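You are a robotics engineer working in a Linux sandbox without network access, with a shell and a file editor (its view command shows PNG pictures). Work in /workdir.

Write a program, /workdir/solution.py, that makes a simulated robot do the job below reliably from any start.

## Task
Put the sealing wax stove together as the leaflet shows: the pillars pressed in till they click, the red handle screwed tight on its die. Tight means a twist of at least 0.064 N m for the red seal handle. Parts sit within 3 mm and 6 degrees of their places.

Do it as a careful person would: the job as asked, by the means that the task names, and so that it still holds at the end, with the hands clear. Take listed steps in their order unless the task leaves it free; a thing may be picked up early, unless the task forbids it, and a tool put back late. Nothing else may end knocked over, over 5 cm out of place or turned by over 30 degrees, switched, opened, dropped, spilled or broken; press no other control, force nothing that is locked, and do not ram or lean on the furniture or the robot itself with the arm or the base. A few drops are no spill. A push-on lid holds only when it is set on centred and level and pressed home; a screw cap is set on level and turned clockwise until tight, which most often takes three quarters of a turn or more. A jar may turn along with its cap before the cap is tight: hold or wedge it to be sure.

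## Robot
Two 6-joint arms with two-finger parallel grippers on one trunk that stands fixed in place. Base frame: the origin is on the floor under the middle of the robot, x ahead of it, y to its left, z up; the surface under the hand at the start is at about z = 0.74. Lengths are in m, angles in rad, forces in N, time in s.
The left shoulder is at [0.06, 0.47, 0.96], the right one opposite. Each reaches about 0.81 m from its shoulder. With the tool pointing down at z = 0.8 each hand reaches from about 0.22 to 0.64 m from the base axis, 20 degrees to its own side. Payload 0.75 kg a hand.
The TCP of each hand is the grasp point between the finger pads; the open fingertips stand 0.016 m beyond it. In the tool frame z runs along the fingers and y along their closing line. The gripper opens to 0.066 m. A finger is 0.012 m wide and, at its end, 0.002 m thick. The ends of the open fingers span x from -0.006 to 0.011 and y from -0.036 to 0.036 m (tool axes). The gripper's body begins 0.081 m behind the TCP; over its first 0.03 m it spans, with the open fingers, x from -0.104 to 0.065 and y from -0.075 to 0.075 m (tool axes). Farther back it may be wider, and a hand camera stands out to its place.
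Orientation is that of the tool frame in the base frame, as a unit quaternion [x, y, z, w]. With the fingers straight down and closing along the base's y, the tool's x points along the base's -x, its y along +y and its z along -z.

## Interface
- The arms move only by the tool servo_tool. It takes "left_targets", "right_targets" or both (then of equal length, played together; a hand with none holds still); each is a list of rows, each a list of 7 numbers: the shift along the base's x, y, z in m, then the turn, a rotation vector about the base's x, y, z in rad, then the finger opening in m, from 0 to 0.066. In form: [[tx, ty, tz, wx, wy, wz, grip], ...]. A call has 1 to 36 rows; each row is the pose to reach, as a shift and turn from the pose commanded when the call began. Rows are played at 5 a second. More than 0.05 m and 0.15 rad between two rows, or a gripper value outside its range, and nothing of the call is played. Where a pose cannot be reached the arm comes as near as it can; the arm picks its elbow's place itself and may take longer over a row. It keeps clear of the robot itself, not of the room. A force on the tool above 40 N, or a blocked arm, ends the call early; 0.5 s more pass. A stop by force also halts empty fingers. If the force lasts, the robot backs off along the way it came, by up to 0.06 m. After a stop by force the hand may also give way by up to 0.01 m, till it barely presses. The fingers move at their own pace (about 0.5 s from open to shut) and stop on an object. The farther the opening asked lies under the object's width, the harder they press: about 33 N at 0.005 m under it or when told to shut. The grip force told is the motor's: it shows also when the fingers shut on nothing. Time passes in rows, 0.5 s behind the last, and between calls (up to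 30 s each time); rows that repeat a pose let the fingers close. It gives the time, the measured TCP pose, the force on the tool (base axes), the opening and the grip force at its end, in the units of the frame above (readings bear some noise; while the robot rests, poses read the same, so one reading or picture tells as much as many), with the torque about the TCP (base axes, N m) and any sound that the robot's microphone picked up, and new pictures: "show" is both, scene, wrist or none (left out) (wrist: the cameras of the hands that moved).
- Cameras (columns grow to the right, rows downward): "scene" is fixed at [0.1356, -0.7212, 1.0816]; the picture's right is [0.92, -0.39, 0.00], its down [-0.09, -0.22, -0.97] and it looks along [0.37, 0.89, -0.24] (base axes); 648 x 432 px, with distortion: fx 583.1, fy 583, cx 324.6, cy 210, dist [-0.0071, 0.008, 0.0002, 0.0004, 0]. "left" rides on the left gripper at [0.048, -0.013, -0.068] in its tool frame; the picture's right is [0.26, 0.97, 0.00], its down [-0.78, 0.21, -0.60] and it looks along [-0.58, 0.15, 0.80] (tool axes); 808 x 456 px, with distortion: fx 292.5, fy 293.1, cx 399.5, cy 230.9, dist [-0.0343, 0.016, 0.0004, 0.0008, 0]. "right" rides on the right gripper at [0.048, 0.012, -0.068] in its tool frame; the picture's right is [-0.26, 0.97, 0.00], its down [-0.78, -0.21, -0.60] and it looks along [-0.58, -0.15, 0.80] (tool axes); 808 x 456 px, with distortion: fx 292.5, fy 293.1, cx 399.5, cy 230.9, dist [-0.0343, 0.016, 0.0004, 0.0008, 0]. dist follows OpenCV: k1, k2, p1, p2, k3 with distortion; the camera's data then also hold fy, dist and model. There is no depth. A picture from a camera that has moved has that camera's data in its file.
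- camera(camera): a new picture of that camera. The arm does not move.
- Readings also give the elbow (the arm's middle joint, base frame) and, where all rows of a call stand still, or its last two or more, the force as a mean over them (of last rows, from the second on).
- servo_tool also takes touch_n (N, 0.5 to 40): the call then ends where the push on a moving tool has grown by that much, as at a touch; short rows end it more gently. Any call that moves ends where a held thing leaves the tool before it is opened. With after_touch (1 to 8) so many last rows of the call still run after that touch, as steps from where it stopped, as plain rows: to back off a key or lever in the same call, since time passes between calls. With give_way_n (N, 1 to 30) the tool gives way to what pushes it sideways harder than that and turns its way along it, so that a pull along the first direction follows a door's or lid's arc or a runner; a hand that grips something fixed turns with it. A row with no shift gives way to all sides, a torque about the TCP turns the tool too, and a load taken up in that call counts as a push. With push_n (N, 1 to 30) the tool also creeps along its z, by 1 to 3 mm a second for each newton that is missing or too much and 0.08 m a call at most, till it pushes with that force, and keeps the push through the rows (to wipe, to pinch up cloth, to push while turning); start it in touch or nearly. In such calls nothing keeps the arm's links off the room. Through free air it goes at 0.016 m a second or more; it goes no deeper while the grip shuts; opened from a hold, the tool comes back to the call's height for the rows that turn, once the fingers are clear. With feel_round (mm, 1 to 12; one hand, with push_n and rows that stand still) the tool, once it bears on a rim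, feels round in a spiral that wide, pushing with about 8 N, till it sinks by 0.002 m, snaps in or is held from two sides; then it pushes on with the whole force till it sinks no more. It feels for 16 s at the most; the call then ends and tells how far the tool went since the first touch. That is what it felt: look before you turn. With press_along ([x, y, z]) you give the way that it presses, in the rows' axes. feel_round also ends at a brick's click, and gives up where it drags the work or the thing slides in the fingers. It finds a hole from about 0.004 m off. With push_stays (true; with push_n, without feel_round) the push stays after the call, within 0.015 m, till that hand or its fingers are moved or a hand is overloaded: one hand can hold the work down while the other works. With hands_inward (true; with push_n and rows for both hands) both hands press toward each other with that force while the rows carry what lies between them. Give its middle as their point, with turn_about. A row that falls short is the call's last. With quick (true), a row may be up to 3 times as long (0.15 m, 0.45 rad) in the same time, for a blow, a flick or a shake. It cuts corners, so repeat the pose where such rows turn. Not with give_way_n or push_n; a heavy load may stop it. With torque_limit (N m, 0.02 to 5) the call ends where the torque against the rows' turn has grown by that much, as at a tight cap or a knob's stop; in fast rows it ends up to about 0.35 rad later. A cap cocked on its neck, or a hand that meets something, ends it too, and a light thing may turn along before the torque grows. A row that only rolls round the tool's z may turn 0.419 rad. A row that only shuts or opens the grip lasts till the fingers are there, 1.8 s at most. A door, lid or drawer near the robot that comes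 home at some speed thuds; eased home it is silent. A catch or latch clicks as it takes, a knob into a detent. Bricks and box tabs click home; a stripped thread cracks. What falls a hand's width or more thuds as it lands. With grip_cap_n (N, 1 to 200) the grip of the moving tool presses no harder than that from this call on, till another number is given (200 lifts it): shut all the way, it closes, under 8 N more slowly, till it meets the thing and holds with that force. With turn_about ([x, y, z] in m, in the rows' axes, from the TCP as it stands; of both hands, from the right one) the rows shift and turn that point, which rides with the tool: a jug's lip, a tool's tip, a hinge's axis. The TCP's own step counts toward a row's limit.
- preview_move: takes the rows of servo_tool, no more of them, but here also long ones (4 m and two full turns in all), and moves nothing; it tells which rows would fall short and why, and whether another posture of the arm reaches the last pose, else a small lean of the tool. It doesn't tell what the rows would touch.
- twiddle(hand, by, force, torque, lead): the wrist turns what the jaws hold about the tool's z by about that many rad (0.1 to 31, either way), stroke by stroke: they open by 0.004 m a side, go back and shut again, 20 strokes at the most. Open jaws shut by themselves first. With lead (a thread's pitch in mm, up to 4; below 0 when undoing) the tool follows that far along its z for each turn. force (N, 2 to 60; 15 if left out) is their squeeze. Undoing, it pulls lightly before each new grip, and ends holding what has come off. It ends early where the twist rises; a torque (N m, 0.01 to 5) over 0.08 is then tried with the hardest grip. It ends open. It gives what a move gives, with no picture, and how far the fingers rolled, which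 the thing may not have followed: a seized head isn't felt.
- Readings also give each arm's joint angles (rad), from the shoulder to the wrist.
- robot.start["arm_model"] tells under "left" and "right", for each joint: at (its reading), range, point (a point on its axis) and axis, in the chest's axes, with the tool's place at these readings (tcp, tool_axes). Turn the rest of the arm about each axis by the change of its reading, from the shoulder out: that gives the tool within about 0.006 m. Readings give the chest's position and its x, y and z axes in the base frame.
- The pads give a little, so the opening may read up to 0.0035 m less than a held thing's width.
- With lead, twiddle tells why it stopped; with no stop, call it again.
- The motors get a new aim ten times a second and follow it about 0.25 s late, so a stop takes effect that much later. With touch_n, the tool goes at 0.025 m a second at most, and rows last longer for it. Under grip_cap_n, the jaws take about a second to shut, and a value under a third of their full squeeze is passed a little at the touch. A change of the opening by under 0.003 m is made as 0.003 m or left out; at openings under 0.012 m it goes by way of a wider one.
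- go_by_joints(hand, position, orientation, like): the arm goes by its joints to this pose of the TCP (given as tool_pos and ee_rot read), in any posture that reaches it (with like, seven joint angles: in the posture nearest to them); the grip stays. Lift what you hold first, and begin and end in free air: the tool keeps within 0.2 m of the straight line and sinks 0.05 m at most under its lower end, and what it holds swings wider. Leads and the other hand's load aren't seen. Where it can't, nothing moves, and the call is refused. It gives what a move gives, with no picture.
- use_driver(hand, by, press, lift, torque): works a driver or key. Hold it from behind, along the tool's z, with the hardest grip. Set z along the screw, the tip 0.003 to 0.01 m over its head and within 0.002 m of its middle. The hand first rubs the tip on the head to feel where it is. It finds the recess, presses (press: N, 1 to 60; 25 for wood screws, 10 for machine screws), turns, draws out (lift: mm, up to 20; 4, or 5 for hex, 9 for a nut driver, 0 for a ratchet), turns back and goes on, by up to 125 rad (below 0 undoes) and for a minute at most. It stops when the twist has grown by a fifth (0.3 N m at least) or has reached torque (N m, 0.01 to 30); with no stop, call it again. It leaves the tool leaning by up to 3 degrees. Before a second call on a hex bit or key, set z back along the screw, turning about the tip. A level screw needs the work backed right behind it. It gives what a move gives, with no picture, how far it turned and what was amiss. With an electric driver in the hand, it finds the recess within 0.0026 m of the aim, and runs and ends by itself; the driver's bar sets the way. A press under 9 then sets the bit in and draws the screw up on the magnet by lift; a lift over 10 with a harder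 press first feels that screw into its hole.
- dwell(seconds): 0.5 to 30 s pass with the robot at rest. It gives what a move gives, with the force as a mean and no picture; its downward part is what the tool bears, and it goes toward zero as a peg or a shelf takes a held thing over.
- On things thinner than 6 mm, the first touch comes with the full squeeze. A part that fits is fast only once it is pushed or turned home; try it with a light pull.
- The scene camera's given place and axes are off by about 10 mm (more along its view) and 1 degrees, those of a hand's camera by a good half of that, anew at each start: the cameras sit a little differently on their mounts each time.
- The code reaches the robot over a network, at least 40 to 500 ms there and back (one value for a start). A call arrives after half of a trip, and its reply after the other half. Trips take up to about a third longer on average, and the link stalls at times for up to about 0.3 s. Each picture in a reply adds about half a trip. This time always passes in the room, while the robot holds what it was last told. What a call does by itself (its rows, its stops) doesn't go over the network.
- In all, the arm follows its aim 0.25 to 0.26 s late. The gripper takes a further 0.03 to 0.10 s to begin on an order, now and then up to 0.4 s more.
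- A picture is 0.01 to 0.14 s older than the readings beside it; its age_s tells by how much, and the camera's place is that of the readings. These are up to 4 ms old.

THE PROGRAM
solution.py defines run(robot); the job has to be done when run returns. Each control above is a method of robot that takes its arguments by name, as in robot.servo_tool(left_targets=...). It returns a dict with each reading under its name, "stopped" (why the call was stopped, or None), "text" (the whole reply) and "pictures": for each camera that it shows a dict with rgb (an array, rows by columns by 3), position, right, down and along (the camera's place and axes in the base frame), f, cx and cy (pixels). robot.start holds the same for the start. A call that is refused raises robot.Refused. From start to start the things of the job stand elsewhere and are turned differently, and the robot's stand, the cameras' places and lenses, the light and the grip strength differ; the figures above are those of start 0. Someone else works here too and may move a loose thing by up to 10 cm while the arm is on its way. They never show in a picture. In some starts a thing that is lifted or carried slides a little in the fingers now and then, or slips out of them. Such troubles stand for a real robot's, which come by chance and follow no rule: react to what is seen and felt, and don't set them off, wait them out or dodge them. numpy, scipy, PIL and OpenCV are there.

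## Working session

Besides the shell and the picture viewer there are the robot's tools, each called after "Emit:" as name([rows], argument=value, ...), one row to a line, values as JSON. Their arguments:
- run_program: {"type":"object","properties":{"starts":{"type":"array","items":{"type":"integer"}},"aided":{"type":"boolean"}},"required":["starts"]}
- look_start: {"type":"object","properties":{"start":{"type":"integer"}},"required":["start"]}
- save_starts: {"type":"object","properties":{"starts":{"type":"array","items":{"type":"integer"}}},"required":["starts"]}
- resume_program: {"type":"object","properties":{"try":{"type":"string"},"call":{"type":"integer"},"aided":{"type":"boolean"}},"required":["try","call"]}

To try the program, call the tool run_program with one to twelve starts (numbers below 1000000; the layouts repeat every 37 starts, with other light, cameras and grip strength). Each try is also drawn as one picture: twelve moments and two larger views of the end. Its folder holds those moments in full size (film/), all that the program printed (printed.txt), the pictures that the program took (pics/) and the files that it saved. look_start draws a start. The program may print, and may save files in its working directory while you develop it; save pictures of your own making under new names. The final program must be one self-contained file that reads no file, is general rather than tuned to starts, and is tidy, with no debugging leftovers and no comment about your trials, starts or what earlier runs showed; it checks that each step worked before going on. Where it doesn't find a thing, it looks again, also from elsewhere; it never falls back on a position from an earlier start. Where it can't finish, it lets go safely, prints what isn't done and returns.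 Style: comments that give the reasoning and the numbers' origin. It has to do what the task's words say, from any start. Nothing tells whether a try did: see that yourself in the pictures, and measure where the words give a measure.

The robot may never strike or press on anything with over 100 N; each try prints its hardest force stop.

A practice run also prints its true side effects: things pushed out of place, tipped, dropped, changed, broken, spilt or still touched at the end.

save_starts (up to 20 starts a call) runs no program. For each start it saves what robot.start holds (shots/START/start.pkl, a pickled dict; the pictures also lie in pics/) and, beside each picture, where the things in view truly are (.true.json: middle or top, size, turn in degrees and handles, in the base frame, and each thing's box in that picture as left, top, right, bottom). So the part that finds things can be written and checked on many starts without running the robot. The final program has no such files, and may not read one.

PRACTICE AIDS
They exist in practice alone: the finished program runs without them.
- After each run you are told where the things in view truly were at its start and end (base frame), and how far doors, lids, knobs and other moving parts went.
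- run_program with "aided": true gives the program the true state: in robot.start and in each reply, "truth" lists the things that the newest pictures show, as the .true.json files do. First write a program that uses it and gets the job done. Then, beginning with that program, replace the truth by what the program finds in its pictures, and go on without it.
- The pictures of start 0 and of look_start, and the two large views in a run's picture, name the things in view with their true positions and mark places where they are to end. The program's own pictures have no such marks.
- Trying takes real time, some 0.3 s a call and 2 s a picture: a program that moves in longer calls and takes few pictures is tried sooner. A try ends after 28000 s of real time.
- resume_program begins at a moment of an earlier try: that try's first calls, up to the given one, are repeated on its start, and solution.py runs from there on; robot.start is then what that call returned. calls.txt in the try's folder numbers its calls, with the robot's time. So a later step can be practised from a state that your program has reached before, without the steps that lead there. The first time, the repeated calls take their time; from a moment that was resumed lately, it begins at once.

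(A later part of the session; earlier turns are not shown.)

```bash
cd /workdir; ls; ls dev runs; wc -l dev/*.py; cat dev/m_geo.py
```

```text
dev
lay.py
pics
runs
shots
solution.py
start0
v
dev:
T4.pkl
T4b.pkl
f1.py
f2.py
g1.py
g2.py
g3.py
g4.py
k1.py
kin0.py
lg.py
m_fit.py
m_geo.py
m_kin.py
m_model.py
m_view.py
t1.py
t2.py
x1.py
x2.py
x_common.py

runs:
004_start2
005_start2
   35 dev/f1.py
   43 dev/f2.py
   17 dev/g1.py
   87 dev/g2.py
   47 dev/g3.py
   24 dev/g4.py
   17 dev/k1.py
   20 dev/kin0.py
   15 dev/lg.py
  190 dev/m_fit.py
  294 dev/m_geo.py
  133 dev/m_kin.py
   70 dev/m_model.py
   75 dev/m_view.py
   12 dev/t1.py
   22 dev/t2.py
   38 dev/x1.py
   38 dev/x2.py
   45 dev/x_common.py
 1222 total
import cv2
import numpy as np
from scipy.spatial import ConvexHull
from scipy.spatial.transform import Rotation

MM = 1e-3
DEG = np.pi / 180
EX, EY, EZ = np.eye(3)


# ------------------------------------------------------------------ poses
# A pose is a 4x4 matrix.  A small change of pose is six numbers: a shift,
# then a rotation vector about a stated pivot, both in the outer frame.

def unit(v):
    v = np.asarray(v, float)
    return v / np.maximum(np.linalg.norm(v, axis=-1, keepdims=True), 1e-12)


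def norm(v):
    return float(np.linalg.norm(v))


def rot(vec):
    return cv2.Rodrigues(np.asarray(vec, float))[0]


def rotvec(R):
    return Rotation.from_matrix(R[:3, :3]).as_rotvec()


def pose(p=(0, 0, 0), R=None):
    T = np.eye(4)
    T[:3, 3] = p
    if R is not None:
        T[:3, :3] = R
    return T


def inv(T):
    return pose(-T[:3, :3].T @ T[:3, 3], T[:3, :3].T)


def apply(T, X):
    return np.asarray(X, float) @ T[:3, :3].T + T[:3, 3]


def shifted(T, d):
    return pose(T[:3, 3] + d, T[:3, :3])


def nudged(T, d, pivot=None):
    """T shifted by d[:3] and turned by d[3:] about the pivot (its own origin)."""
    pivot = T[:3, 3] if pivot is None else pivot
    R = rot(d[3:])
    return pose(pivot + d[:3] + R @ (T[:3, 3] - pivot), R @ T[:3, :3])


def change(A, B, pivot=None):
    """The six numbers d for which nudged(A, d, pivot) is B."""
    pivot = A[:3, 3] if pivot is None else pivot
    D = B @ inv(A)
    return np.r_[apply(D, pivot) - pivot, rotvec(D)]


def angle(a, b):
    return float(np.arccos(np.clip(unit(a) @ unit(b), -1, 1)))


def turn_onto(a, b):
    """The smallest rotation that takes direction a to direction b."""
    axis = np.cross(a, b)
    if norm(axis) < 1e-9:
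        axis = np.cross(a, EX if abs(unit(a)[0]) < 0.9 else EY)
    return rot(unit(axis) * angle(a, b))


def wrap(a, period=2 * np.pi):
    return (a + period / 2) % period - period / 2


# ----------------------------------------------------------------- solids
# Each solid tells its edges as seen from an eye (points and tangents), which
# sight lines it blocks, and how far points are from it.

def along_line(a, b, step):
    n = max(2, int(norm(b - a) / step))
    t = (np.arange(n) + 0.5)[:, None] / n
    return a + t * (b - a), np.tile(unit(b - a), (n, 1))


def round_circle(centre, r, step):
    n = int(np.clip(2 * np.pi * r / step, 12, 90))
    a = (np.arange(n) + 0.5) * 2 * np.pi / n
    out = np.c_[np.cos(a), np.sin(a), np.zeros(n)]
    return centre + r * out, np.cross(EZ, out), out


def joined(pieces):
    pieces = [p for p in pieces if len(p[0])]
    if not pieces:
        return np.zeros((0, 3)), np.zeros((0, 3))
    return np.vstack([p[0] for p in pieces]), np.vstack([p[1] for p in pieces])


class Box:
    """A cuboid given by its spans along x, y and z, in mm."""

    def __init__(self, x, y, z, foot=True):
        self.lo, self.hi = np.array([x, y, z], float).T * MM
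        self.foot = foot
        self.centre, self.span = (self.lo + self.hi) / 2, norm(self.hi - self.lo) / 2

    def edges(self, eye, step):
        ends = (self.lo, self.hi)
        faces = (eye < self.lo, eye > self.hi)
        pieces = []
        for k in range(3):
            i, j = (k + 1) % 3, (k + 2) % 3
            for si in (0, 1):
                for sj in (0, 1):
                    a = self.lo.copy()
                    a[i], a[j] = ends[si][i], ends[sj][j]
                    on_foot = k != 2 and a[2] == self.lo[2]
                    if (faces[si][i] or faces[sj][j]) and (self.foot or not on_foot):
                        b = a.copy()
                        b[k] = self.hi[k]
                        pieces.append(along_line(a, b, step))
        return joined(pieces)

    def blocks(self, eye, X, grow):
        d = X - eye
        d[np.abs(d) < 1e-9] = 1e-9
        a, b = (self.lo - grow - eye) / d, (self.hi + grow - eye) / d
        near, far = np.minimum(a, b).max(1), np.maximum(a, b).min(1)
        return (near < far) & (near < 1) & (far > 0)

    def distance(self, X):
        d = np.maximum(self.lo - X, X - self.hi)
        return np.linalg.norm(np.maximum(d, 0), axis=-1) + np.minimum(d.max(-1), 0)


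class Lathe:
    """A solid turned about z: rows of (height, radius) in mm, from the foot up.

    rims lists the rows whose circle shows as an edge; the outline always does.
    """

    def __init__(self, profile, rims=None, at=(0, 0)):
        self.z, self.r = np.array(profile, float).T * MM
        self.rims = (0, len(profile) - 1) if rims is None else rims
        self.at = np.array([*at, 0.0]) * MM
        self.centre = self.at + (self.z[0] + self.z[-1]) / 2 * EZ
        self.span = np.hypot((self.z[-1] - self.z[0]) / 2, self.r.max())

    def edges(self, eye, step):
        eye = eye - self.at
        z, r = self.z, self.r
        away, bearing = max(np.hypot(*eye[:2]), 1e-6), np.arctan2(eye[1], eye[0])
        slope = np.diff(r) / np.diff(z)
        pieces = []
        for k, s in enumerate(slope):
            # The sight line grazes a cone where the surface normal is square to it.
            c = (r[k] + s * (eye[2] - z[k])) / away
            if abs(c) < 1:
                for a in bearing + np.array([-1, 1]) * np.arccos(c):
                    out = np.array([np.cos(a), np.sin(a), 0])
                    pieces.append(along_line(r[k] * out + z[k] * EZ,
                                             r[k + 1] * out + z[k + 1] * EZ, step))
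        for k in range(len(z)):
            X, T, out = round_circle(z[k] * EZ, r[k], step)
            sight = eye - X
            below = sight[:, 2] < 0 if k == 0 else ((out - slope[k - 1] * EZ) * sight).sum(1) > 0
            above = sight[:, 2] > 0 if k == len(z) - 1 else ((out - slope[k] * EZ) * sight).sum(1) > 0
            seen = below | above if k in self.rims else below != above
            pieces.append((X[seen], T[seen]))
        X, T = joined(pieces)
        return X + self.at, T

    def blocks(self, eye, X, grow):
        eye, X = eye - self.at, X - self.at
        d = X - eye
        d[np.abs(d) < 1e-9] = 1e-9
        z = self.z.copy()
        z[0] -= grow
        z[-1] += grow
        hit = np.zeros(len(X), bool)
        for k in range(len(z) - 1):
            s = (self.r[k + 1] - self.r[k]) / (self.z[k + 1] - self.z[k])
            a, b = (z[k] - eye[2]) / d[:, 2], (z[k + 1] - eye[2]) / d[:, 2]
            near, far = np.maximum(np.minimum(a, b), 0), np.minimum(np.maximum(a, b), 1)
            # Radius squared of the sight line less the cone's: a parabola in t.
            r0, r1 = self.r[k] + grow + s * (eye[2] - self.z[k]), s * d[:, 2]
            A = (d[:, :2] ** 2).sum(1) - r1 ** 2
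            B = d[:, :2] @ eye[:2] - r0 * r1
            C = eye[:2] @ eye[:2] - r0 ** 2
            low = np.minimum(np.maximum(-B / np.maximum(A, 1e-12), near), far)
            for t in (near, far, low):
                hit |= (near < far) & (A * t * t + 2 * B * t + C < 0)
        return hit

    def distance(self, X):
        X = X - self.at
        side = np.hypot(X[..., 0], X[..., 1]) - np.interp(X[..., 2], self.z, self.r)
        end = np.maximum(self.z[0] - X[..., 2], X[..., 2] - self.z[-1])
        return np.hypot(np.maximum(side, 0), np.maximum(end, 0)) + np.minimum(np.maximum(side, end), 0)


class Mark:
    """The rim of a hole in a level face (mm): an edge with no bulk of its own."""

    def __init__(self, x, y, z, radius, square=False, facing=1):
        self.centre, self.radius = np.array([x, y, z], float) * MM, radius * MM
        self.square, self.facing, self.span = square, facing, 0.0

    def edges(self, eye, step):
        if (eye[2] - self.centre[2]) * self.facing < 0:
            return joined([])
        if not self.square:
            return round_circle(self.centre, self.radius, step / 2)[:2]
        c = self.centre + self.radius * np.array([[1, 1, 0], [-1, 1, 0], [-1, -1, 0], [1, -1, 0]])
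        return joined([along_line(c[k - 1], c[k], step / 2) for k in range(4)])


class Hull:
    """The convex hull of some corners (mm); it hides and collides, but is not matched."""

    def __init__(self, corners):
        self.corners = np.array(corners, float) * MM
        planes = np.unique(ConvexHull(self.corners).equations.round(7), axis=0)
        self.normals, self.offsets = planes[:, :3], planes[:, 3]
        self.centre = self.corners.mean(0)
        self.span = np.linalg.norm(self.corners - self.centre, axis=1).max()

    def edges(self, eye, step):
        return joined([])

    def blocks(self, eye, X, grow):
        rate = (X - eye) @ self.normals.T
        rate[np.abs(rate) < 1e-9] = 1e-9
        t = (grow - self.offsets - self.normals @ eye) / rate
        return np.where(rate < 0, t, 0).max(1).clip(0) < np.where(rate > 0, t, 1).min(1).clip(None, 1)

    def distance(self, X):
        return (X @ self.normals.T + self.offsets).max(-1)


class Placed:
    """A solid moved to another pose within its body."""

    def __init__(self, solid, T):
        self.solid, self.T, self.back = solid, T, inv(T)
        self.centre, self.span = apply(T, solid.centre), solid.span

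    def edges(self, eye, step):
        X, T = self.solid.edges(apply(self.back, eye), step)
        return apply(self.T, X), T @ self.T[:3, :3].T

    def blocks(self, eye, X, grow):
        return self.solid.blocks(apply(self.back, eye), apply(self.back, X), grow)

    def distance(self, X):
        return self.solid.distance(apply(self.back, X))


class Body:
    """Solids that move together, with their pose T in the work frame."""

    def __init__(self, name, solids, T=None):
        self.name, self.solids = name, solids
        self.bulk = [s for s in solids if s.span > 0]
        self.T = np.eye(4) if T is None else T

    def edges(self, eye, step):
        """Edge points and tangents that face the eye, hidden or not."""
        X, T = joined([s.edges(apply(inv(self.T), eye), step) for s in self.solids])
        return apply(self.T, X), T @ self.T[:3, :3].T

    def blocks(self, eye, X, grow=-0.15 * MM):
        """Which points it hides; it is shrunk a little so as not to hide its own skin."""
        back = inv(self.T)
        eye, X = apply(back, eye), apply(back, X)
        sight = unit(X - eye)
        hit = np.zeros(len(X), bool)
        for s in self.bulk:
            to = s.centre - eye
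            near = to @ to - (sight @ to) ** 2 < (s.span + abs(grow)) ** 2
            if near.any():
                hit[near] |= s.blocks(eye, X[near], grow)
        return hit

    def distance(self, X):
        X = apply(inv(self.T), X)
        return np.min([s.distance(X) for s in self.bulk], axis=0)
```

```bash
cd /workdir/dev; cat m_view.py m_model.py m_fit.py
```

```text
from m_geo import *
# --------------------------------------------------------------- pictures

class View:
    """One picture with its lens and, in T, the camera's pose (x right, y down)."""

    def __init__(self, picture):
        self.rgb = np.asarray(picture["rgb"]).astype(np.float32)
        self.smooth = cv2.GaussianBlur(self.rgb, (0, 0), 0.6)
        self.height, self.width = self.rgb.shape[:2]
        self.focal = np.array([picture["f"], picture.get("fy", picture["f"])])
        self.middle = np.array([picture["cx"], picture["cy"]])
        self.dist = np.array(picture.get("dist", np.zeros(5)), float)
        axes = np.c_[picture["right"], picture["down"], picture["along"]]
        self.told = pose(picture["position"], Rotation.from_matrix(axes).as_matrix())
        self.T = self.told.copy()
        self.hidden = np.zeros((self.height, self.width), bool)

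    @property
    def eye(self):
        return self.T[:3, 3]

    def pixels(self, C):
        """Pixels of points given in the camera's own frame."""
        z = np.maximum(C[..., 2], 1e-4)
        x, y = np.clip(C[..., 0] / z, -3, 3), np.clip(C[..., 1] / z, -3, 3)
        k1, k2, p1, p2, k3 = self.dist
        s = x * x + y * y
        k = 1 + s * (k1 + s * (k2 + s * k3))
        u = x * k + 2 * p1 * x * y + p2 * (s + 2 * x * x)
        v = y * k + 2 * p2 * x * y + p1 * (s + 2 * y * y)
        return np.stack([u, v], -1) * self.focal + self.middle

    def project(self, X):
        return self.pixels(apply(inv(self.T), X))

    def rays(self, uv):
        """Unit sight lines through these pixels, in the work frame."""
        uv = np.asarray(uv, float)
        xy = (uv - self.middle) / self.focal
        one = np.ones_like(xy[..., :1])
        for _ in range(8):
            xy = xy + (uv - self.pixels(np.concatenate([xy, one], -1))) / self.focal * 0.9
        return unit(np.concatenate([xy, one], -1)) @ self.T[:3, :3].T

    def on_level(self, uv, z):
        d = self.rays(uv)
        return self.eye + d * ((z - self.eye[2]) / np.minimum(d[..., 2], -1e-3))[..., None]

    def shows(self, uv, margin=4):
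        """Which pixels lie in the picture and off the hand's own fingers."""
        ok = ((uv > margin) & (uv < np.array([self.width, self.height]) - 1 - margin)).all(-1)
        at = np.where(ok[..., None], uv, 0).round().astype(int)
        return ok & ~self.hidden[at[..., 1], at[..., 0]]

    def colours(self, uv):
        uv = uv.astype(np.float32)
        return cv2.remap(self.smooth, uv[..., 0], uv[..., 1], cv2.INTER_LINEAR,
                         borderMode=cv2.BORDER_REPLICATE)

    def edges_across(self, uv, normal, reach, keep=3):
        """Offsets (px) and strengths of the best few edges on each normal."""
        s = np.arange(-reach - 2, reach + 2.01, 0.5)
        line = uv[:, None] + s[None, :, None] * normal[:, None]
        side = np.c_[-normal[:, 1], normal[:, 0]][:, None]
        profile = sum(self.colours(line + t * side) for t in (-1.5, -0.5, 0.5, 1.5)) / 4
        # Steps count against the brightness around them, so shadow hides little.
        step = np.linalg.norm(profile[:, 4:] - profile[:, :-4], axis=2)
        level = 25 + (profile[:, 4:] + profile[:, :-4]).mean(2) / 2
        left, mid, right = step[:, :-2], step[:, 1:-1], step[:, 2:]
        peak = np.where((mid >= left) & (mid > right), mid / level[:, 1:-1], 0)
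        best = np.argsort(-peak, axis=1)[:, :keep]
        left, mid, right, peak = (np.take_along_axis(a, best, 1) for a in (left, mid, right, peak))
        fine = 0.25 * (left - right) / np.minimum(left - 2 * mid + right, -1e-6)
        return s[3:-3][best] + np.clip(fine, -0.25, 0.25), peak
from m_view import *
# ------------------------------------------------------------------ the kit
# The work frame has its origin on the felt under the middle of the walnut base,
# x away from the robot, y to its left, z up.  All sizes are the kit's own, in mm,
# measured from close-up pictures.

BASE_TOP = 18
STOVE = (0, 50)
CORNERS = [(21, -21), (21, 21), (-21, -21), (-21, 21)]
POCKET = (-25, -70)
FORK = (0, -22)
RACK_SLOTS = [(-10, 210), (-80, 210), (-10, 270), (-80, 270)]
HOB_RAILS = (-140, 110)
STAND = (30, -240)
FELT = ((-205, 105), (-315, 355))
TABLE = -7


def fixtures():
    """What is fixed on the project board; the cameras find their place by it."""
    sx, sy = STOVE
    base = [Box((-50, 50), (-100, 100), (0, BASE_TOP), foot=False),
            Mark(sx, sy, BASE_TOP, 19.55), Mark(*POCKET, BASE_TOP, 12.6, square=True)]
    base += [Mark(sx + x, sy + y, BASE_TOP, 3.2) for x, y in CORNERS]
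    fork = [Lathe([(BASE_TOP, 3), (58, 3)], rims=(), at=FORK),
            Box((-10, 10), (-25, -19), (58, 61)),
            Box((-10, -7), (-25, -19), (61, 73)), Box((7, 10), (-25, -19), (61, 73))]
    rails = [Box((-175, -105), (110 + y - 3, 110 + y + 3), (0, 12), foot=False) for y in (-11, 11)]
    return [Body("base", base), Body("fork", fork), Body("rails", rails),
            Body("felt", [Box(*FELT, (-0.01, 0), foot=False)]),
            Body("rack", [Box((-105, 15), (185, 295), (0, 11), foot=False)]),
            Body("stand", [Box((10, 50), (-260, -220), (0, 14), foot=False), Mark(*STAND, 14, 9.35)]),
            Body("rest", [Box((-135, -105), (-210, -200), (0, 11), foot=False)])]


def shape_of(kind):
    """A part's solids; its origin is the middle of its foot, z up when assembled."""
    if kind == "pillar":
        return [Lathe([(0, 2.8), (8, 2.8)], rims=(0,)), Lathe([(8, 6), (52, 6)]),
                Lathe([(52, 2.8), (60, 2.8)], rims=(1,))]
    if kind == "tea light":
        return [Lathe([(0, 19), (16, 19)])]
    if kind == "hob":
        marks = [Mark(x, y, z, r, facing=f) for z, f in ((0, -1), (5, 1))
                 for x, y, r in [(0, 0, 13.4)] + [(x, y, 3.6) for x, y in CORNERS]]
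        return [Box((-28, 28), (-28, 28), (0, 5))] + marks
    if kind == "die":
        return [Box((-12, 12), (-12, 12), (0, 18)), Lathe([(18, 3.8), (27, 3.8)], rims=(1,))]
    if kind == "handle":
        return [Lathe([(0, 6.5), (10, 6.5), (21, 7), (42, 13), (55, 14), (64, 10), (68, 3)], rims=(0, 1))]
    lying = pose((0, 0, 16 * MM), rot(90 * DEG * EY))
    return [Lathe([(0, 7), (10, 16)]), Mark(0, 0, 10, 11.5),
            Placed(Lathe([(45, 4), (48, 6), (103, 6), (106, 4)], rims=(0,)), lying)]


# ----------------------------------------------------------------- the hand
# Tool frame, mm.  A finger is a wedge: its end is 9.6 wide about x = 2.6 and it
# widens and thickens towards the palm.  y counts from its inner face.

PAD_X = 2.6 * MM
FINGER = [(7.5, 0, 16), (-2.2, 0, 16), (7.5, 2.3, 16), (-2.2, 2.3, 16),
          (24, 4.4, -30), (-18.7, 4.4, -30), (14.9, 17.5, -20), (-9.6, 17.5, -20)]
FINGER_LINES = [((7.47, -0.17, 16), (-2.17, -0.17, 16), 0.15, 0.85, 8),
                ((-2.17, -0.17, 16), (-18.66, 4.37, -30), 0.04, 1.0, 50),
                ((7.47, 2.27, 16), (14.85, 17.48, -20), 0.06, 0.9, 50)]


def on_finger(points, side, opening):
    """Points of one finger (mm, from its inner face) in the tool frame (m)."""
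    return (np.array(points, float) * MM + opening / 2 * EY) * (1, side, 1)
from m_model import *
# ------------------------------------------------- fitting shapes to pictures

def spread(shift, turn):
    """Covariance of a pose from its sigmas in mm and degrees (one or three each)."""
    return np.diag(np.r_[np.ones(3) * np.multiply(shift, MM), np.ones(3) * np.multiply(turn, DEG)] ** 2)


def visible_edges(view, bodies, blockers, spacing=5):
    """Edge samples of these bodies that the view shows, about `spacing` px apart."""
    pieces = []
    for body in bodies:
        near = max(min(body.distance(view.eye[None])[0], 0.6), 0.06)
        pieces.append(body.edges(view.eye, near * spacing / view.focal[0]))
    X, T = joined(pieces)
    ok = (apply(inv(view.T), X)[:, 2] > 0.02) & view.shows(view.project(X))
    X, T = X[ok], T[ok]
    for body in list(bodies) + [b for b in blockers if b not in bodies]:
        if len(X):
            ok = ~body.blocks(view.eye, X)
            X, T = X[ok], T[ok]
    return X, T


class Matches:
    """Model edge points in one view, each with the picture's edges near it."""

    def __init__(self, view, X, T, reach):
        self.view, self.X, self.uv = view, X, view.project(X)
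        along = unit(view.project(X + 1e-4 * T) - self.uv)
        self.normal = np.c_[-along[:, 1], along[:, 0]]
        self.offset, strength = view.edges_across(self.uv, self.normal, reach)
        # Grain makes steps of up to 4 % of the brightness; real edges mostly over 20 %.
        self.trust = np.clip((strength - 0.04) / 0.16, 0, 1)

    def across(self, X):
        return ((self.view.project(X) - self.uv) * self.normal).sum(-1)

    def weigh(self, D, pivot, scale):
        """Residuals, robust weights and Jacobian, with the model moved by D."""
        X = apply(D, self.X)
        at = self.across(X[None] + np.vstack([np.zeros(3), 1e-5 * np.eye(3)])[:, None])
        slope = (at[1:] - at[0]).T / 1e-5
        miss = self.offset - at[0][:, None]
        weight = self.trust / (1 + (miss / scale) ** 2) ** 2
        best = weight.argmax(1)[:, None]
        miss, weight = (np.take_along_axis(a, best, 1)[:, 0] for a in (miss, weight))
        return miss, weight, np.c_[slope, np.cross(X - pivot, slope)]


class Fit:
    """What a fit found: its information matrix, and how many samples met an edge."""

    def __init__(self, info, hits, count):
        self.info, self.hits, self.count = info, hits, count
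        self.share = hits / max(count, 1)


# Edges are found to about 0.3 px, but some ten neighbours err alike.
EDGE_VARIANCE = 0.3 ** 2 * 10


def fit_pose(views, sample, mover, prior, cov, reaches, pivot):
    """Move mover.T, a body or the one view's camera, till the edges agree.

    sample(view) gives the model's edge points; prior and cov (about the pivot)
    hold the pose in the directions that the pictures leave open.
    """
    is_camera = mover is views[0]
    stiffness = np.linalg.inv(cov)
    result = Fit(np.zeros((6, 6)), 0, 0)
    for reach in reaches:
        found = [(view, *sample(view)) for view in views]
        found = [Matches(*f, reach) for f in found if len(f[1])]
        if not found:
            return Fit(np.zeros((6, 6)), 0, 0)
        start = mover.T
        for scale in np.array([0.6, 0.45, 0.35, 0.35]) * reach:
            D = np.eye(4) if is_camera else mover.T @ inv(start)
            miss, weight, J = (np.concatenate(a) for a in zip(*(m.weigh(D, pivot, scale) for m in found)))
            J = -J if is_camera else J
            weighted = J.T * weight / (EDGE_VARIANCE * max(1.0, scale) ** 2)
            info = weighted @ J
            pull = weighted @ miss + stiffness @ change(mover.T, prior, pivot)
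            mover.T = nudged(mover.T, np.linalg.solve(info + stiffness, pull), pivot)
        result = Fit(info, weight.sum(), len(weight))
    return result


def edge_field(view, blur):
    """Per pixel, how strongly and which way edges run, for coarse searches."""
    g = cv2.GaussianBlur(view.rgb, (0, 0), blur)
    level = 25 + g.mean(2, keepdims=True)
    gx, gy = (cv2.Sobel(g, -1, *d) * blur / 8 / level for d in ((1, 0), (0, 1)))
    field = np.dstack([(gx * gx).sum(2), (gx * gy).sum(2), (gy * gy).sum(2)])
    field /= field[..., :1] + field[..., 2:] + 0.06 ** 2
    field[view.hidden] = 0
    return field


def field_scores(view, field, X, T):
    """For each row of edge points X with tangents T, the agreement with the field."""
    uv = view.project(X)
    t = unit(view.project(X + 1e-4 * T) - uv)
    tx, ty = t[..., 0], t[..., 1]
    uv = uv.astype(np.float32)
    f = cv2.remap(field, uv[..., 0], uv[..., 1], cv2.INTER_LINEAR)
    # Edges along the tangent count in full, crossing ones by half against it.
    return (f[..., 0] * (ty * ty - tx * tx / 2) - f[..., 1] * 3 * tx * ty
            + f[..., 2] * (tx * tx - ty * ty / 2)).sum(-1)


def likely_poses(views, sample, mover, cov, pivot, blur, tries=3000, keep=4):
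    """Draw poses around mover.T as cov spreads them; return the best few."""
    is_camera = mover is views[0]
    draws = np.random.default_rng(0).multivariate_normal(np.zeros(6), cov, tries)
    draws[0] = 0
    R = Rotation.from_rotvec(draws[:, 3:]).as_matrix()
    score = np.zeros(tries)
    for view in views:
        X, T = (a[::max(1, len(a) // 150)] for a in sample(view))
        if not len(X):
            continue
        if is_camera:
            X, T = (X - pivot - draws[:, None, :3]) @ R + pivot, T @ R
        else:
            X, T = (X - pivot) @ R.swapaxes(1, 2) + pivot + draws[:, None, :3], T @ R.swapaxes(1, 2)
        score += field_scores(view, edge_field(view, blur), X, T)
    return [nudged(mover.T, draws[k], pivot) for k in np.argsort(-score)[:keep]]


def best_fit(views, sample, mover, starts, cov, reaches, pivot):
    """Fit from each of several starting poses and keep the one that meets most edges."""
    prior, tried = mover.T, []
    for T in starts:
        mover.T = T
        fit = fit_pose(views, sample, mover, prior, cov, reaches, pivot)
        tried.append((fit, mover.T))
    fit, mover.T = max(tried, key=lambda t: t[0].hits * t[0].share)
    return fit


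def finger_edges(opening):
    X, T = [], []
    for side in (-1, 1):
        for a, b, first, last, count in FINGER_LINES:
            a, b = on_finger([a, b], side, opening)
            X.append(a + np.linspace(first, last, count)[:, None] * (b - a))
            T.append(np.tile(unit(b - a), (count, 1)))
    return np.vstack(X), np.vstack(T)


def find_mount(view, told, opening):
    """Where the camera sits on the hand, from the outline of the open fingers."""
    view.T = told
    X, T = finger_edges(opening)
    uv = view.project(X[::3])
    t = unit(view.project(X[::3] + 1e-4 * T[::3]) - uv)
    normal = np.c_[-t[:, 1], t[:, 0]]
    inside = view.project(np.array([on_finger((2, 6, -3), np.sign(y), opening) for y in X[::3, 1]]))
    normal *= np.sign(((uv - inside) * normal).sum(1))[:, None]
    light = np.log(cv2.GaussianBlur(view.rgb, (0, 0), 1.5).max(2) + 15)

    def lit(uv):
        uv = uv.astype(np.float32)
        return cv2.remap(light, uv[..., 0], uv[..., 1], cv2.INTER_LINEAR, borderMode=cv2.BORDER_REPLICATE)

    # The black fingers are darker than all behind them; mounts are off by some 6 mm.
    shift = np.zeros(3)
    for span, step, gap in ((21, 1.5, 5), (2, 0.5, 2)):
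        grid = np.arange(-span, span + 0.1, step) * MM
        grid = np.stack(np.meshgrid(grid, grid, grid), -1).reshape(-1, 3) + shift
        uv = view.project(X[None, ::3] - grid[:, None])
        shift = grid[np.clip(lit(uv + gap * normal) - lit(uv - gap * normal), -0.6, 0.6).mean(1).argmax()]
    view.T = shifted(told, shift)
    fit = fit_pose([view], lambda v: (X, T), view, told, spread(6, 0.6), (6, 4, 2), told[:3, 3])
    return view.T, fit.share


def finger_mask(view, mount, opening):
    """The pixels that the hand's own fingers cover, with a margin of 4 px."""
    mask = np.zeros((view.height, view.width), np.uint8)
    wedge = np.array(FINGER)
    wedge = np.vstack([wedge[:4], wedge[:4] + 1.6 * (wedge[4:] - wedge[:4])])
    rows = wedge[:4] + np.linspace(0, 1, 30)[:, None, None] * (wedge[4:] - wedge[:4])
    for side in (-1, 1):
        C = apply(inv(mount), on_finger(rows.reshape(-1, 3), side, opening))
        uv = view.pixels(C[(np.abs(C[:, :2]) < 2.9 * C[:, 2:]).all(1)])
        cv2.fillConvexPoly(mask, cv2.convexHull(uv.round().astype(np.int32)), 1)
    return cv2.dilate(mask, np.ones((9, 9), np.uint8)) > 0
```

```bash
cd /workdir/dev; cat m_kin.py t2.py x_common.py lg.py x2.py
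```

```text
from m_fit import *
# ------------------------------------------------------------ the arm's build
# Six joints, all right-handed: waist (z), shoulder (y), elbow (y), forearm (z),
# wrist (y), roll (z).  At zero the arm points straight up.

def turn_y(a):
    c, s = np.cos(a), np.sin(a)
    return np.array([[c, 0, s], [0, 1, 0], [-s, 0, c]])


def turn_z(a):
    c, s = np.cos(a), np.sin(a)
    return np.array([[c, -s, 0], [s, c, 0], [0, 0, 1]])


def leaning(heading, lean, roll=0.0):
    """Tool axes with the fingers leaning from straight down towards the heading."""
    return turn_z(heading) @ turn_y(np.pi - lean) @ turn_z(roll)


class Chain:
    """Forward and inverse kinematics of one arm, in the robot's base frame."""

    def __init__(self, model, chest):
        point = np.array(model["point"], float)
        self.shoulder = point[1] + chest
        upper = point[3] - point[1]
        self.upper = norm(upper)
        self.fore = norm(point[5] - point[3])
        self.hand = norm(model["tcp"] - point[5])
        # The upper arm is cranked: its line leans ahead of the shoulder's reading.
        ahead = np.cross(unit(model["axis"][1]), EZ)
        self.crank = np.arctan2(upper @ ahead, upper[2]) - model["at"][1]
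        self.limits = np.array(model["range"], float)[[0, 1, 3, 4, 5, 6]]

    def frames(self, q):
        """The tool's pose, and each joint's axis and a point on it."""
        waist = turn_z(q[0])
        elbow = self.shoulder + waist @ turn_y(q[1] + self.crank)[:, 2] * self.upper
        fore = waist @ turn_y(q[1] + q[2])
        wrist = elbow + fore[:, 2] * self.fore
        rolled = fore @ turn_z(q[3])
        R = rolled @ turn_y(q[4]) @ turn_z(q[5])
        axes = np.array([EZ, waist[:, 1], waist[:, 1], fore[:, 2], rolled[:, 1], R[:, 2]])
        points = np.array([self.shoulder, self.shoulder, elbow, wrist, wrist, wrist])
        return pose(wrist + R[:, 2] * self.hand, R), axes, points

    def forward(self, q):
        return self.frames(q)[0]

    def jacobian(self, q):
        T, axes, points = self.frames(q)
        return np.vstack([np.cross(axes, T[:3, 3] - points).T, axes.T])

    def inverse(self, T, like=None):
        """Joint angles for a tool pose, elbow up; a far wrist is drawn in to full stretch."""
        to = T[:3, 3] - T[:3, 2] * self.hand - self.shoulder
        a, b = self.upper, self.fore
        d = min(norm(to), a + b - 1e-6)
        bend = np.arccos(np.clip((d * d - a * a - b * b) / (2 * a * b), -1, 1))
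        lift = np.arctan2(b * np.sin(bend), a + b * np.cos(bend))
        q1 = np.arctan2(to[1], to[0])
        q2 = np.arctan2(np.hypot(to[0], to[1]), to[2]) - lift - self.crank
        q3 = bend + self.crank
        R = (turn_z(q1) @ turn_y(q2 + q3)).T @ T[:3, :3]
        q4, q5 = np.arctan2(R[1, 2], R[0, 2]), np.arccos(np.clip(R[2, 2], -1, 1))
        q6 = np.arctan2(R[2, 1], -R[2, 0])
        near = 0.0 if like is None else like[3]
        if abs(wrap(q4 - near)) > np.pi / 2:
            q4, q5, q6 = wrap(q4 + np.pi), -q5, wrap(q6 + np.pi)
        return np.array([q1, q2, q3, q4, q5, q6])

    def levers(self, q):
        """Gravity's pull on each joint, as a share of its pull on the stretched arm."""
        T, axes, points = self.frames(q)
        # Rough shares of the arm's weight: at the elbow, the wrist and mid-hand.
        weights = ((0.40, points[2], 2), (0.35, points[3], 3), (0.25, (points[3] + T[:3, 3]) / 2, 6))
        torque = np.zeros(6)
        for share, place, joints in weights:
            torque[:joints] += share * (np.cross(place - points[:joints], -EZ) * axes[:joints]).sum(1)
        return torque / np.array([1, 0.5, 0.2, 0.025, 0.025, 1])


class PoseError:
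    """A Kalman filter for how far the hand truly lies from where it is read.

    The error is a sum of: an offset at each joint; a shift and turn fixed in the
    room; one fixed in the hand; bending and play under gravity; and a rest that
    is forgotten as the arm moves on.  The sigmas follow the robot's data sheet
    (some millimetres and 2 to 6 degrees in all).
    """

    SIGMA = np.r_[[0.008] * 3, [0.035] * 3, [0.006] * 3, [0.004] * 3, [0.001] * 3, [0.006] * 3,
                  [0.008] * 2, [0.02] * 2, [0.012] * 2]
    REST = np.array([0.0015, 0.0012, 0.0012, 0.007, 0.004, 0.007])

    def __init__(self, chain, q):
        self.chain, self.q = chain, q
        self.state = np.zeros(len(self.SIGMA) + 6)
        self.cov = np.diag(np.r_[self.SIGMA, self.REST] ** 2)

    def kept(self, q):
        return np.exp(-norm(q - self.q) / 0.5)

    def design(self, q):
        J, R, lever = self.chain.jacobian(q), self.chain.forward(q)[:3, :3], self.chain.levers(q)
        return np.hstack([J, np.eye(6), np.kron(np.eye(2), R), J[:, 1:5] * lever[1:5],
                          J[:, 3:5] * np.tanh(lever[3:5] / 0.1), J])

    def at(self, q):
        """The error at these joint angles, as a change of pose about the TCP."""
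        state = self.state.copy()
        state[-6:] *= self.kept(q)
        return self.design(q) @ state

    def advance(self, q):
        """Follow the arm to q; returns the covariance of the error there."""
        keep = np.r_[np.ones(len(self.SIGMA)), np.full(6, 0.97 * self.kept(q))]
        self.state = keep * self.state
        self.cov = np.outer(keep, keep) * self.cov
        self.cov[-6:, -6:] += np.diag((1 - keep[-6:] ** 2) * self.REST ** 2)
        self.q = q
        H = self.design(q)
        return H @ self.cov @ H.T + spread(0.2, 0.08)

    def correct(self, seen, info):
        """Take in a picture: `seen` is the fitted error, with this filter as its prior."""
        H = self.design(self.q)
        prior = H @ self.cov @ H.T + spread(0.2, 0.08)
        gain = self.cov @ H.T @ np.linalg.inv(prior)
        after = np.linalg.inv(np.linalg.inv(prior) + info)
        self.state = self.state + gain @ (seen - H @ self.state)
        self.cov = self.cov - gain @ (prior - after) @ gain.T
from lg import *
from m_kin import *
import time
def toolpose(o,h): return pose(o[h+'_tool_pos'],Rot.from_quat(o[h+'_ee_rot']).as_matrix())
def mkview(o,h):
    p=dict(o['pictures'][h]); p['rgb']=img(p)[:,:,::-1]; return View(p)
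U=np.repeat([MM,DEG],3)
if __name__=='__main__':
  L=load(4); st=L[0][2]; O=pose([.505,.03,.747]); B=fixtures()
  B+=[Body('p',shape_of('pillar'),pose(np.array([x,y,3])*MM)) for x,y in RACK_SLOTS]+[Body('hob',shape_of('hob'),pose(np.array([*HOB_RAILS,12])*MM))]
  for h in('left','right'):
    ch=Chain(st['arm_model'][h],np.array(st['chest position'])); print(ch.upper,ch.fore,ch.hand,ch.crank,ch.inverse(toolpose(st,h)),st[h+'_joint angles'])
    v=mkview(st,h); M,_=find_mount(v,inv(toolpose(st,h))@v.told,.066); E=PoseError(ch,ch.inverse(toolpose(st,h)))
    for k,(n,kw,o,t) in enumerate(L):
        if t!='view' or h+'_targets' not in kw or h not in o.get('pictures',{}): continue
        t0=time.time(); v=mkview(o,h); v.hidden=finger_mask(v,M,.066); Tr=inv(O)@toolpose(o,h); q=ch.inverse(toolpose(o,h)); cov=E.advance(q)
        T0=nudged(Tr,E.at(q)); v.T=T0@M; piv=T0[:3,3]; smp=lambda v:visible_edges(v,B,[])
        sg=np.sqrt(np.diag(cov))/U
        if sg[3:].max()>.8: f=best_fit([v],smp,v,likely_poses([v],smp,v,cov,piv,3),cov,(12,6,3,2),piv)
        else: f=fit_pose([v],smp,v,v.T,cov,(8,4,2),piv)
        T=v.T@inv(M); E.correct(change(Tr,T),f.info)
        print(k,'%d %.2f'%(f.count,f.share),'innov',np.round(change(T0,T)/U,1),'sig',np.round(sg,1),'%.2fs'%(time.time()-t0))
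import numpy as np, pickle, time, cv2
from scipy.spatial.transform import Rotation as Rot
class Log:
    def __init__(s, robot):
        s.r=robot; s.rec=[]; s.Refused=robot.Refused; s.start=robot.start
        s.rec.append(('start',{},s.pack(robot.start),''))
        s.tag=''
    def pack(s,o):
        o=dict(o)
        if 'pictures' in o:
            P={}
            for c,p in o['pictures'].items():
                p=dict(p); p['png']=cv2.imencode('.png',p.pop('rgb')[:,:,::-1])[1].tobytes(); P[c]=p
            o['pictures']=P
        for c in ('left','right','scene'): o.pop(c,None)
        return o
    def __getattr__(s,n):
        f=getattr(s.r,n)
        def g(**k):
            o=f(**k); s.rec.append((n,k,s.pack(o),s.tag)); return o
        return g
    def save(s): pickle.dump(s.rec,open('log.pkl','wb'))
DOWN=np.diag([-1.,1,-1])
SH={'left':np.array([.06,.47,.96]),'right':np.array([.06,-.47,.96])}
def rz(a): return Rot.from_rotvec([0,0,a]).as_matrix()
def ry(a): return Rot.from_rotvec([0,a,0]).as_matrix()
def ori(h,lean=0,roll=0): return rz(h)@ry(-lean)@DOWN@rz(roll)
def radial(hand,p): return np.arctan2(p[1]-SH[hand][1],p[0]-SH[hand][0])
class B:
    def __init__(s,robot):
        s.r=robot; s.o=robot.start; s.g={'left':.066,'right':.066}
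        s.cmd={h:s.pose(h) for h in s.g}
    def pose(s,h): return np.array(s.o[h+'_tool_pos']),Rot.from_quat(s.o[h+'_ee_rot']).as_matrix()
    def go(s,h,p=None,R=None,g=None,hold=1,step=.04,**k):
        p0,R0=s.cmd[h]
        p=p0 if p is None else np.array(p,float); R=R0 if R is None else R
        if g is not None: s.g[h]=g
        d=p-p0; w=Rot.from_matrix(R@R0.T).as_rotvec()
        n=max(1,int(np.ceil(max(np.linalg.norm(d)/step,np.linalg.norm(w)/.14))))
        rows=[[*(d*min(i,n)/n),*(w*min(i,n)/n),s.g[h]] for i in range(1,n+1+hold)]
        s.o=s.r.servo_tool(**{h+'_targets':[[float(x) for x in r] for r in rows]},**k)
        s.cmd[h]=(p,R)
        q,Q=s.pose(h)
        print(h,'t %.1f'%s.o['time'],'cmd',np.round(p,4),'err',np.round((q-p)*1e3,1),np.round(np.degrees(Rot.from_matrix(Q@R.T).as_rotvec()),2),'F',s.o[h+'_contact_force'],s.o[h+'_torque'],'g',s.o[h+'_grip_width'],s.o['stopped'])
        return s.o
import pickle,cv2,numpy as np,glob
from scipy.spatial.transform import Rotation as Rot
np.set_printoptions(precision=4,suppress=True,linewidth=170)
def rundir(n): return sorted(glob.glob(f'/workdir/runs/{n:03d}_*'))[0]
def load(n): return pickle.load(open(rundir(n)+'/log.pkl','rb'))
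def img(p): return cv2.imdecode(np.frombuffer(p['png'],np.uint8),1)
def mont(ims,cols,path,labels=None,scale=1):
    ims=[cv2.resize(i,None,fx=scale,fy=scale,interpolation=cv2.INTER_CUBIC if scale>1 else cv2.INTER_AREA) for i in ims]
    h=max(i.shape[0] for i in ims); w=max(i.shape[1] for i in ims); rows=-(-len(ims)//cols)
    M=np.zeros((h*rows,w*cols,3),np.uint8)
    for k,i in enumerate(ims):
        y,x=k//cols*h,k%cols*w
        M[y:y+i.shape[0],x:x+i.shape[1]]=i if i.ndim==3 else i[...,None]
        if labels is not None: cv2.putText(M,str(labels[k]),(x+4,y+16),0,.55,(0,255,255),1,cv2.LINE_AA)
    cv2.imwrite('/workdir/v/'+path,M)
def run(robot):
    r=Log(robot); b=B(r)
    try: body(r,b)
    finally: r.save()
def body(r,b):
    T={t['name']:t for t in r.start['truth']}
    bd=np.array(T['wax project board']['centre']); bd[2]=0
    base=bd+[.05,-.02,0]; D=np.radians; h='left'; m=r.start['arm_model'][h]; s=[0,1,3,4,5,6]
    b.go('right',[.3,-.25,1.0],ori(.5))
    p=base+[0,.05,.87]; R=ori(radial(h,p),D(20))
    o=b.o=r.go_by_joints(hand=h,position=list(p),orientation=list(Rot.from_matrix(R).as_quat())); b.cmd[h]=(p,R)
    print(o['text'][:600])
    q0=ik(m,p,R,o[h+'_joint angles'])
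    def rep(tag):
        P,Q=b.pose(h); qr=ik(m,P,Q,q0); qc=ik(m,*b.cmd[h],q0)
        print('  >',tag,'t %.1f'%b.o['time'],'cmd',np.round((qc-q0)[s]*1e3).astype(int),'read',np.round((np.array(b.o[h+'_joint angles'])-q0)[s]*1e3).astype(int),'ik',np.round((qr-q0)[s]*1e3,0).astype(int),'F',b.o[h+'_contact_force'],b.o.get(h+'_mean force'))
    rep('start')
    for t in(1,3,8): b.o=r.dwell(seconds=t); rep('dwell')
    sg=np.array([1,1,0,-1,1,1,1.])
    for a in list(range(6,49,6))+list(range(42,-49,-6))+list(range(-42,1,6)):
        q=q0+sg*a*1e-3*np.array([.5,1,1,1,1,1,1]); b.go(h,*fk(m,q),hold=0); rep('stair')
    for t in(1,3): b.o=r.dwell(seconds=t); rep('dwell')
    # touch
    p=base+[-.02,.085,.80]; R=ori(radial(h,p),D(20))
    b.go(h,p+[0,0,.05],R,g=0); b.go(h,p,R,hold=3); rep('over')
    o=b.go(h,p-[0,0,.05],step=.002,touch_n=3); print(o['text'])
    def raw(rows,**k):
        b.o=r.servo_tool(left_targets=rows,**k); o=b.o; print('raw',k,o['time'],o['left_tool_pos'],o['left_ee_rot'],o['left_contact_force'],o.get('left_mean force'),o['stopped']); return o
    raw([[0]*7]*3)
    for i in range(8): raw([[0,0,.004,0,0,0,0]])
    for i in range(14): raw([[0,0,-.004,0,0,0,0]]*3)
    raw([[0,0,.025,0,0,0,0]]*3)
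    print(raw([[0]*7]*10,push_n=8,press_along=[0,0,-1])['text'])
    raw([[0]*7]*3)
    for i in range(8): raw([[0,0,.004,0,0,0,0]])
    print(r.preview_move(left_targets=[[0,0,.004,0,0,0,0]])['text'])
    print(r.preview_move(left_targets=[[0.3,0,.004,0,0,0,0]])['text'])
    raw([[0,0,.04,0,0,0,0],[0,0,.08,0,0,0,0]])
```

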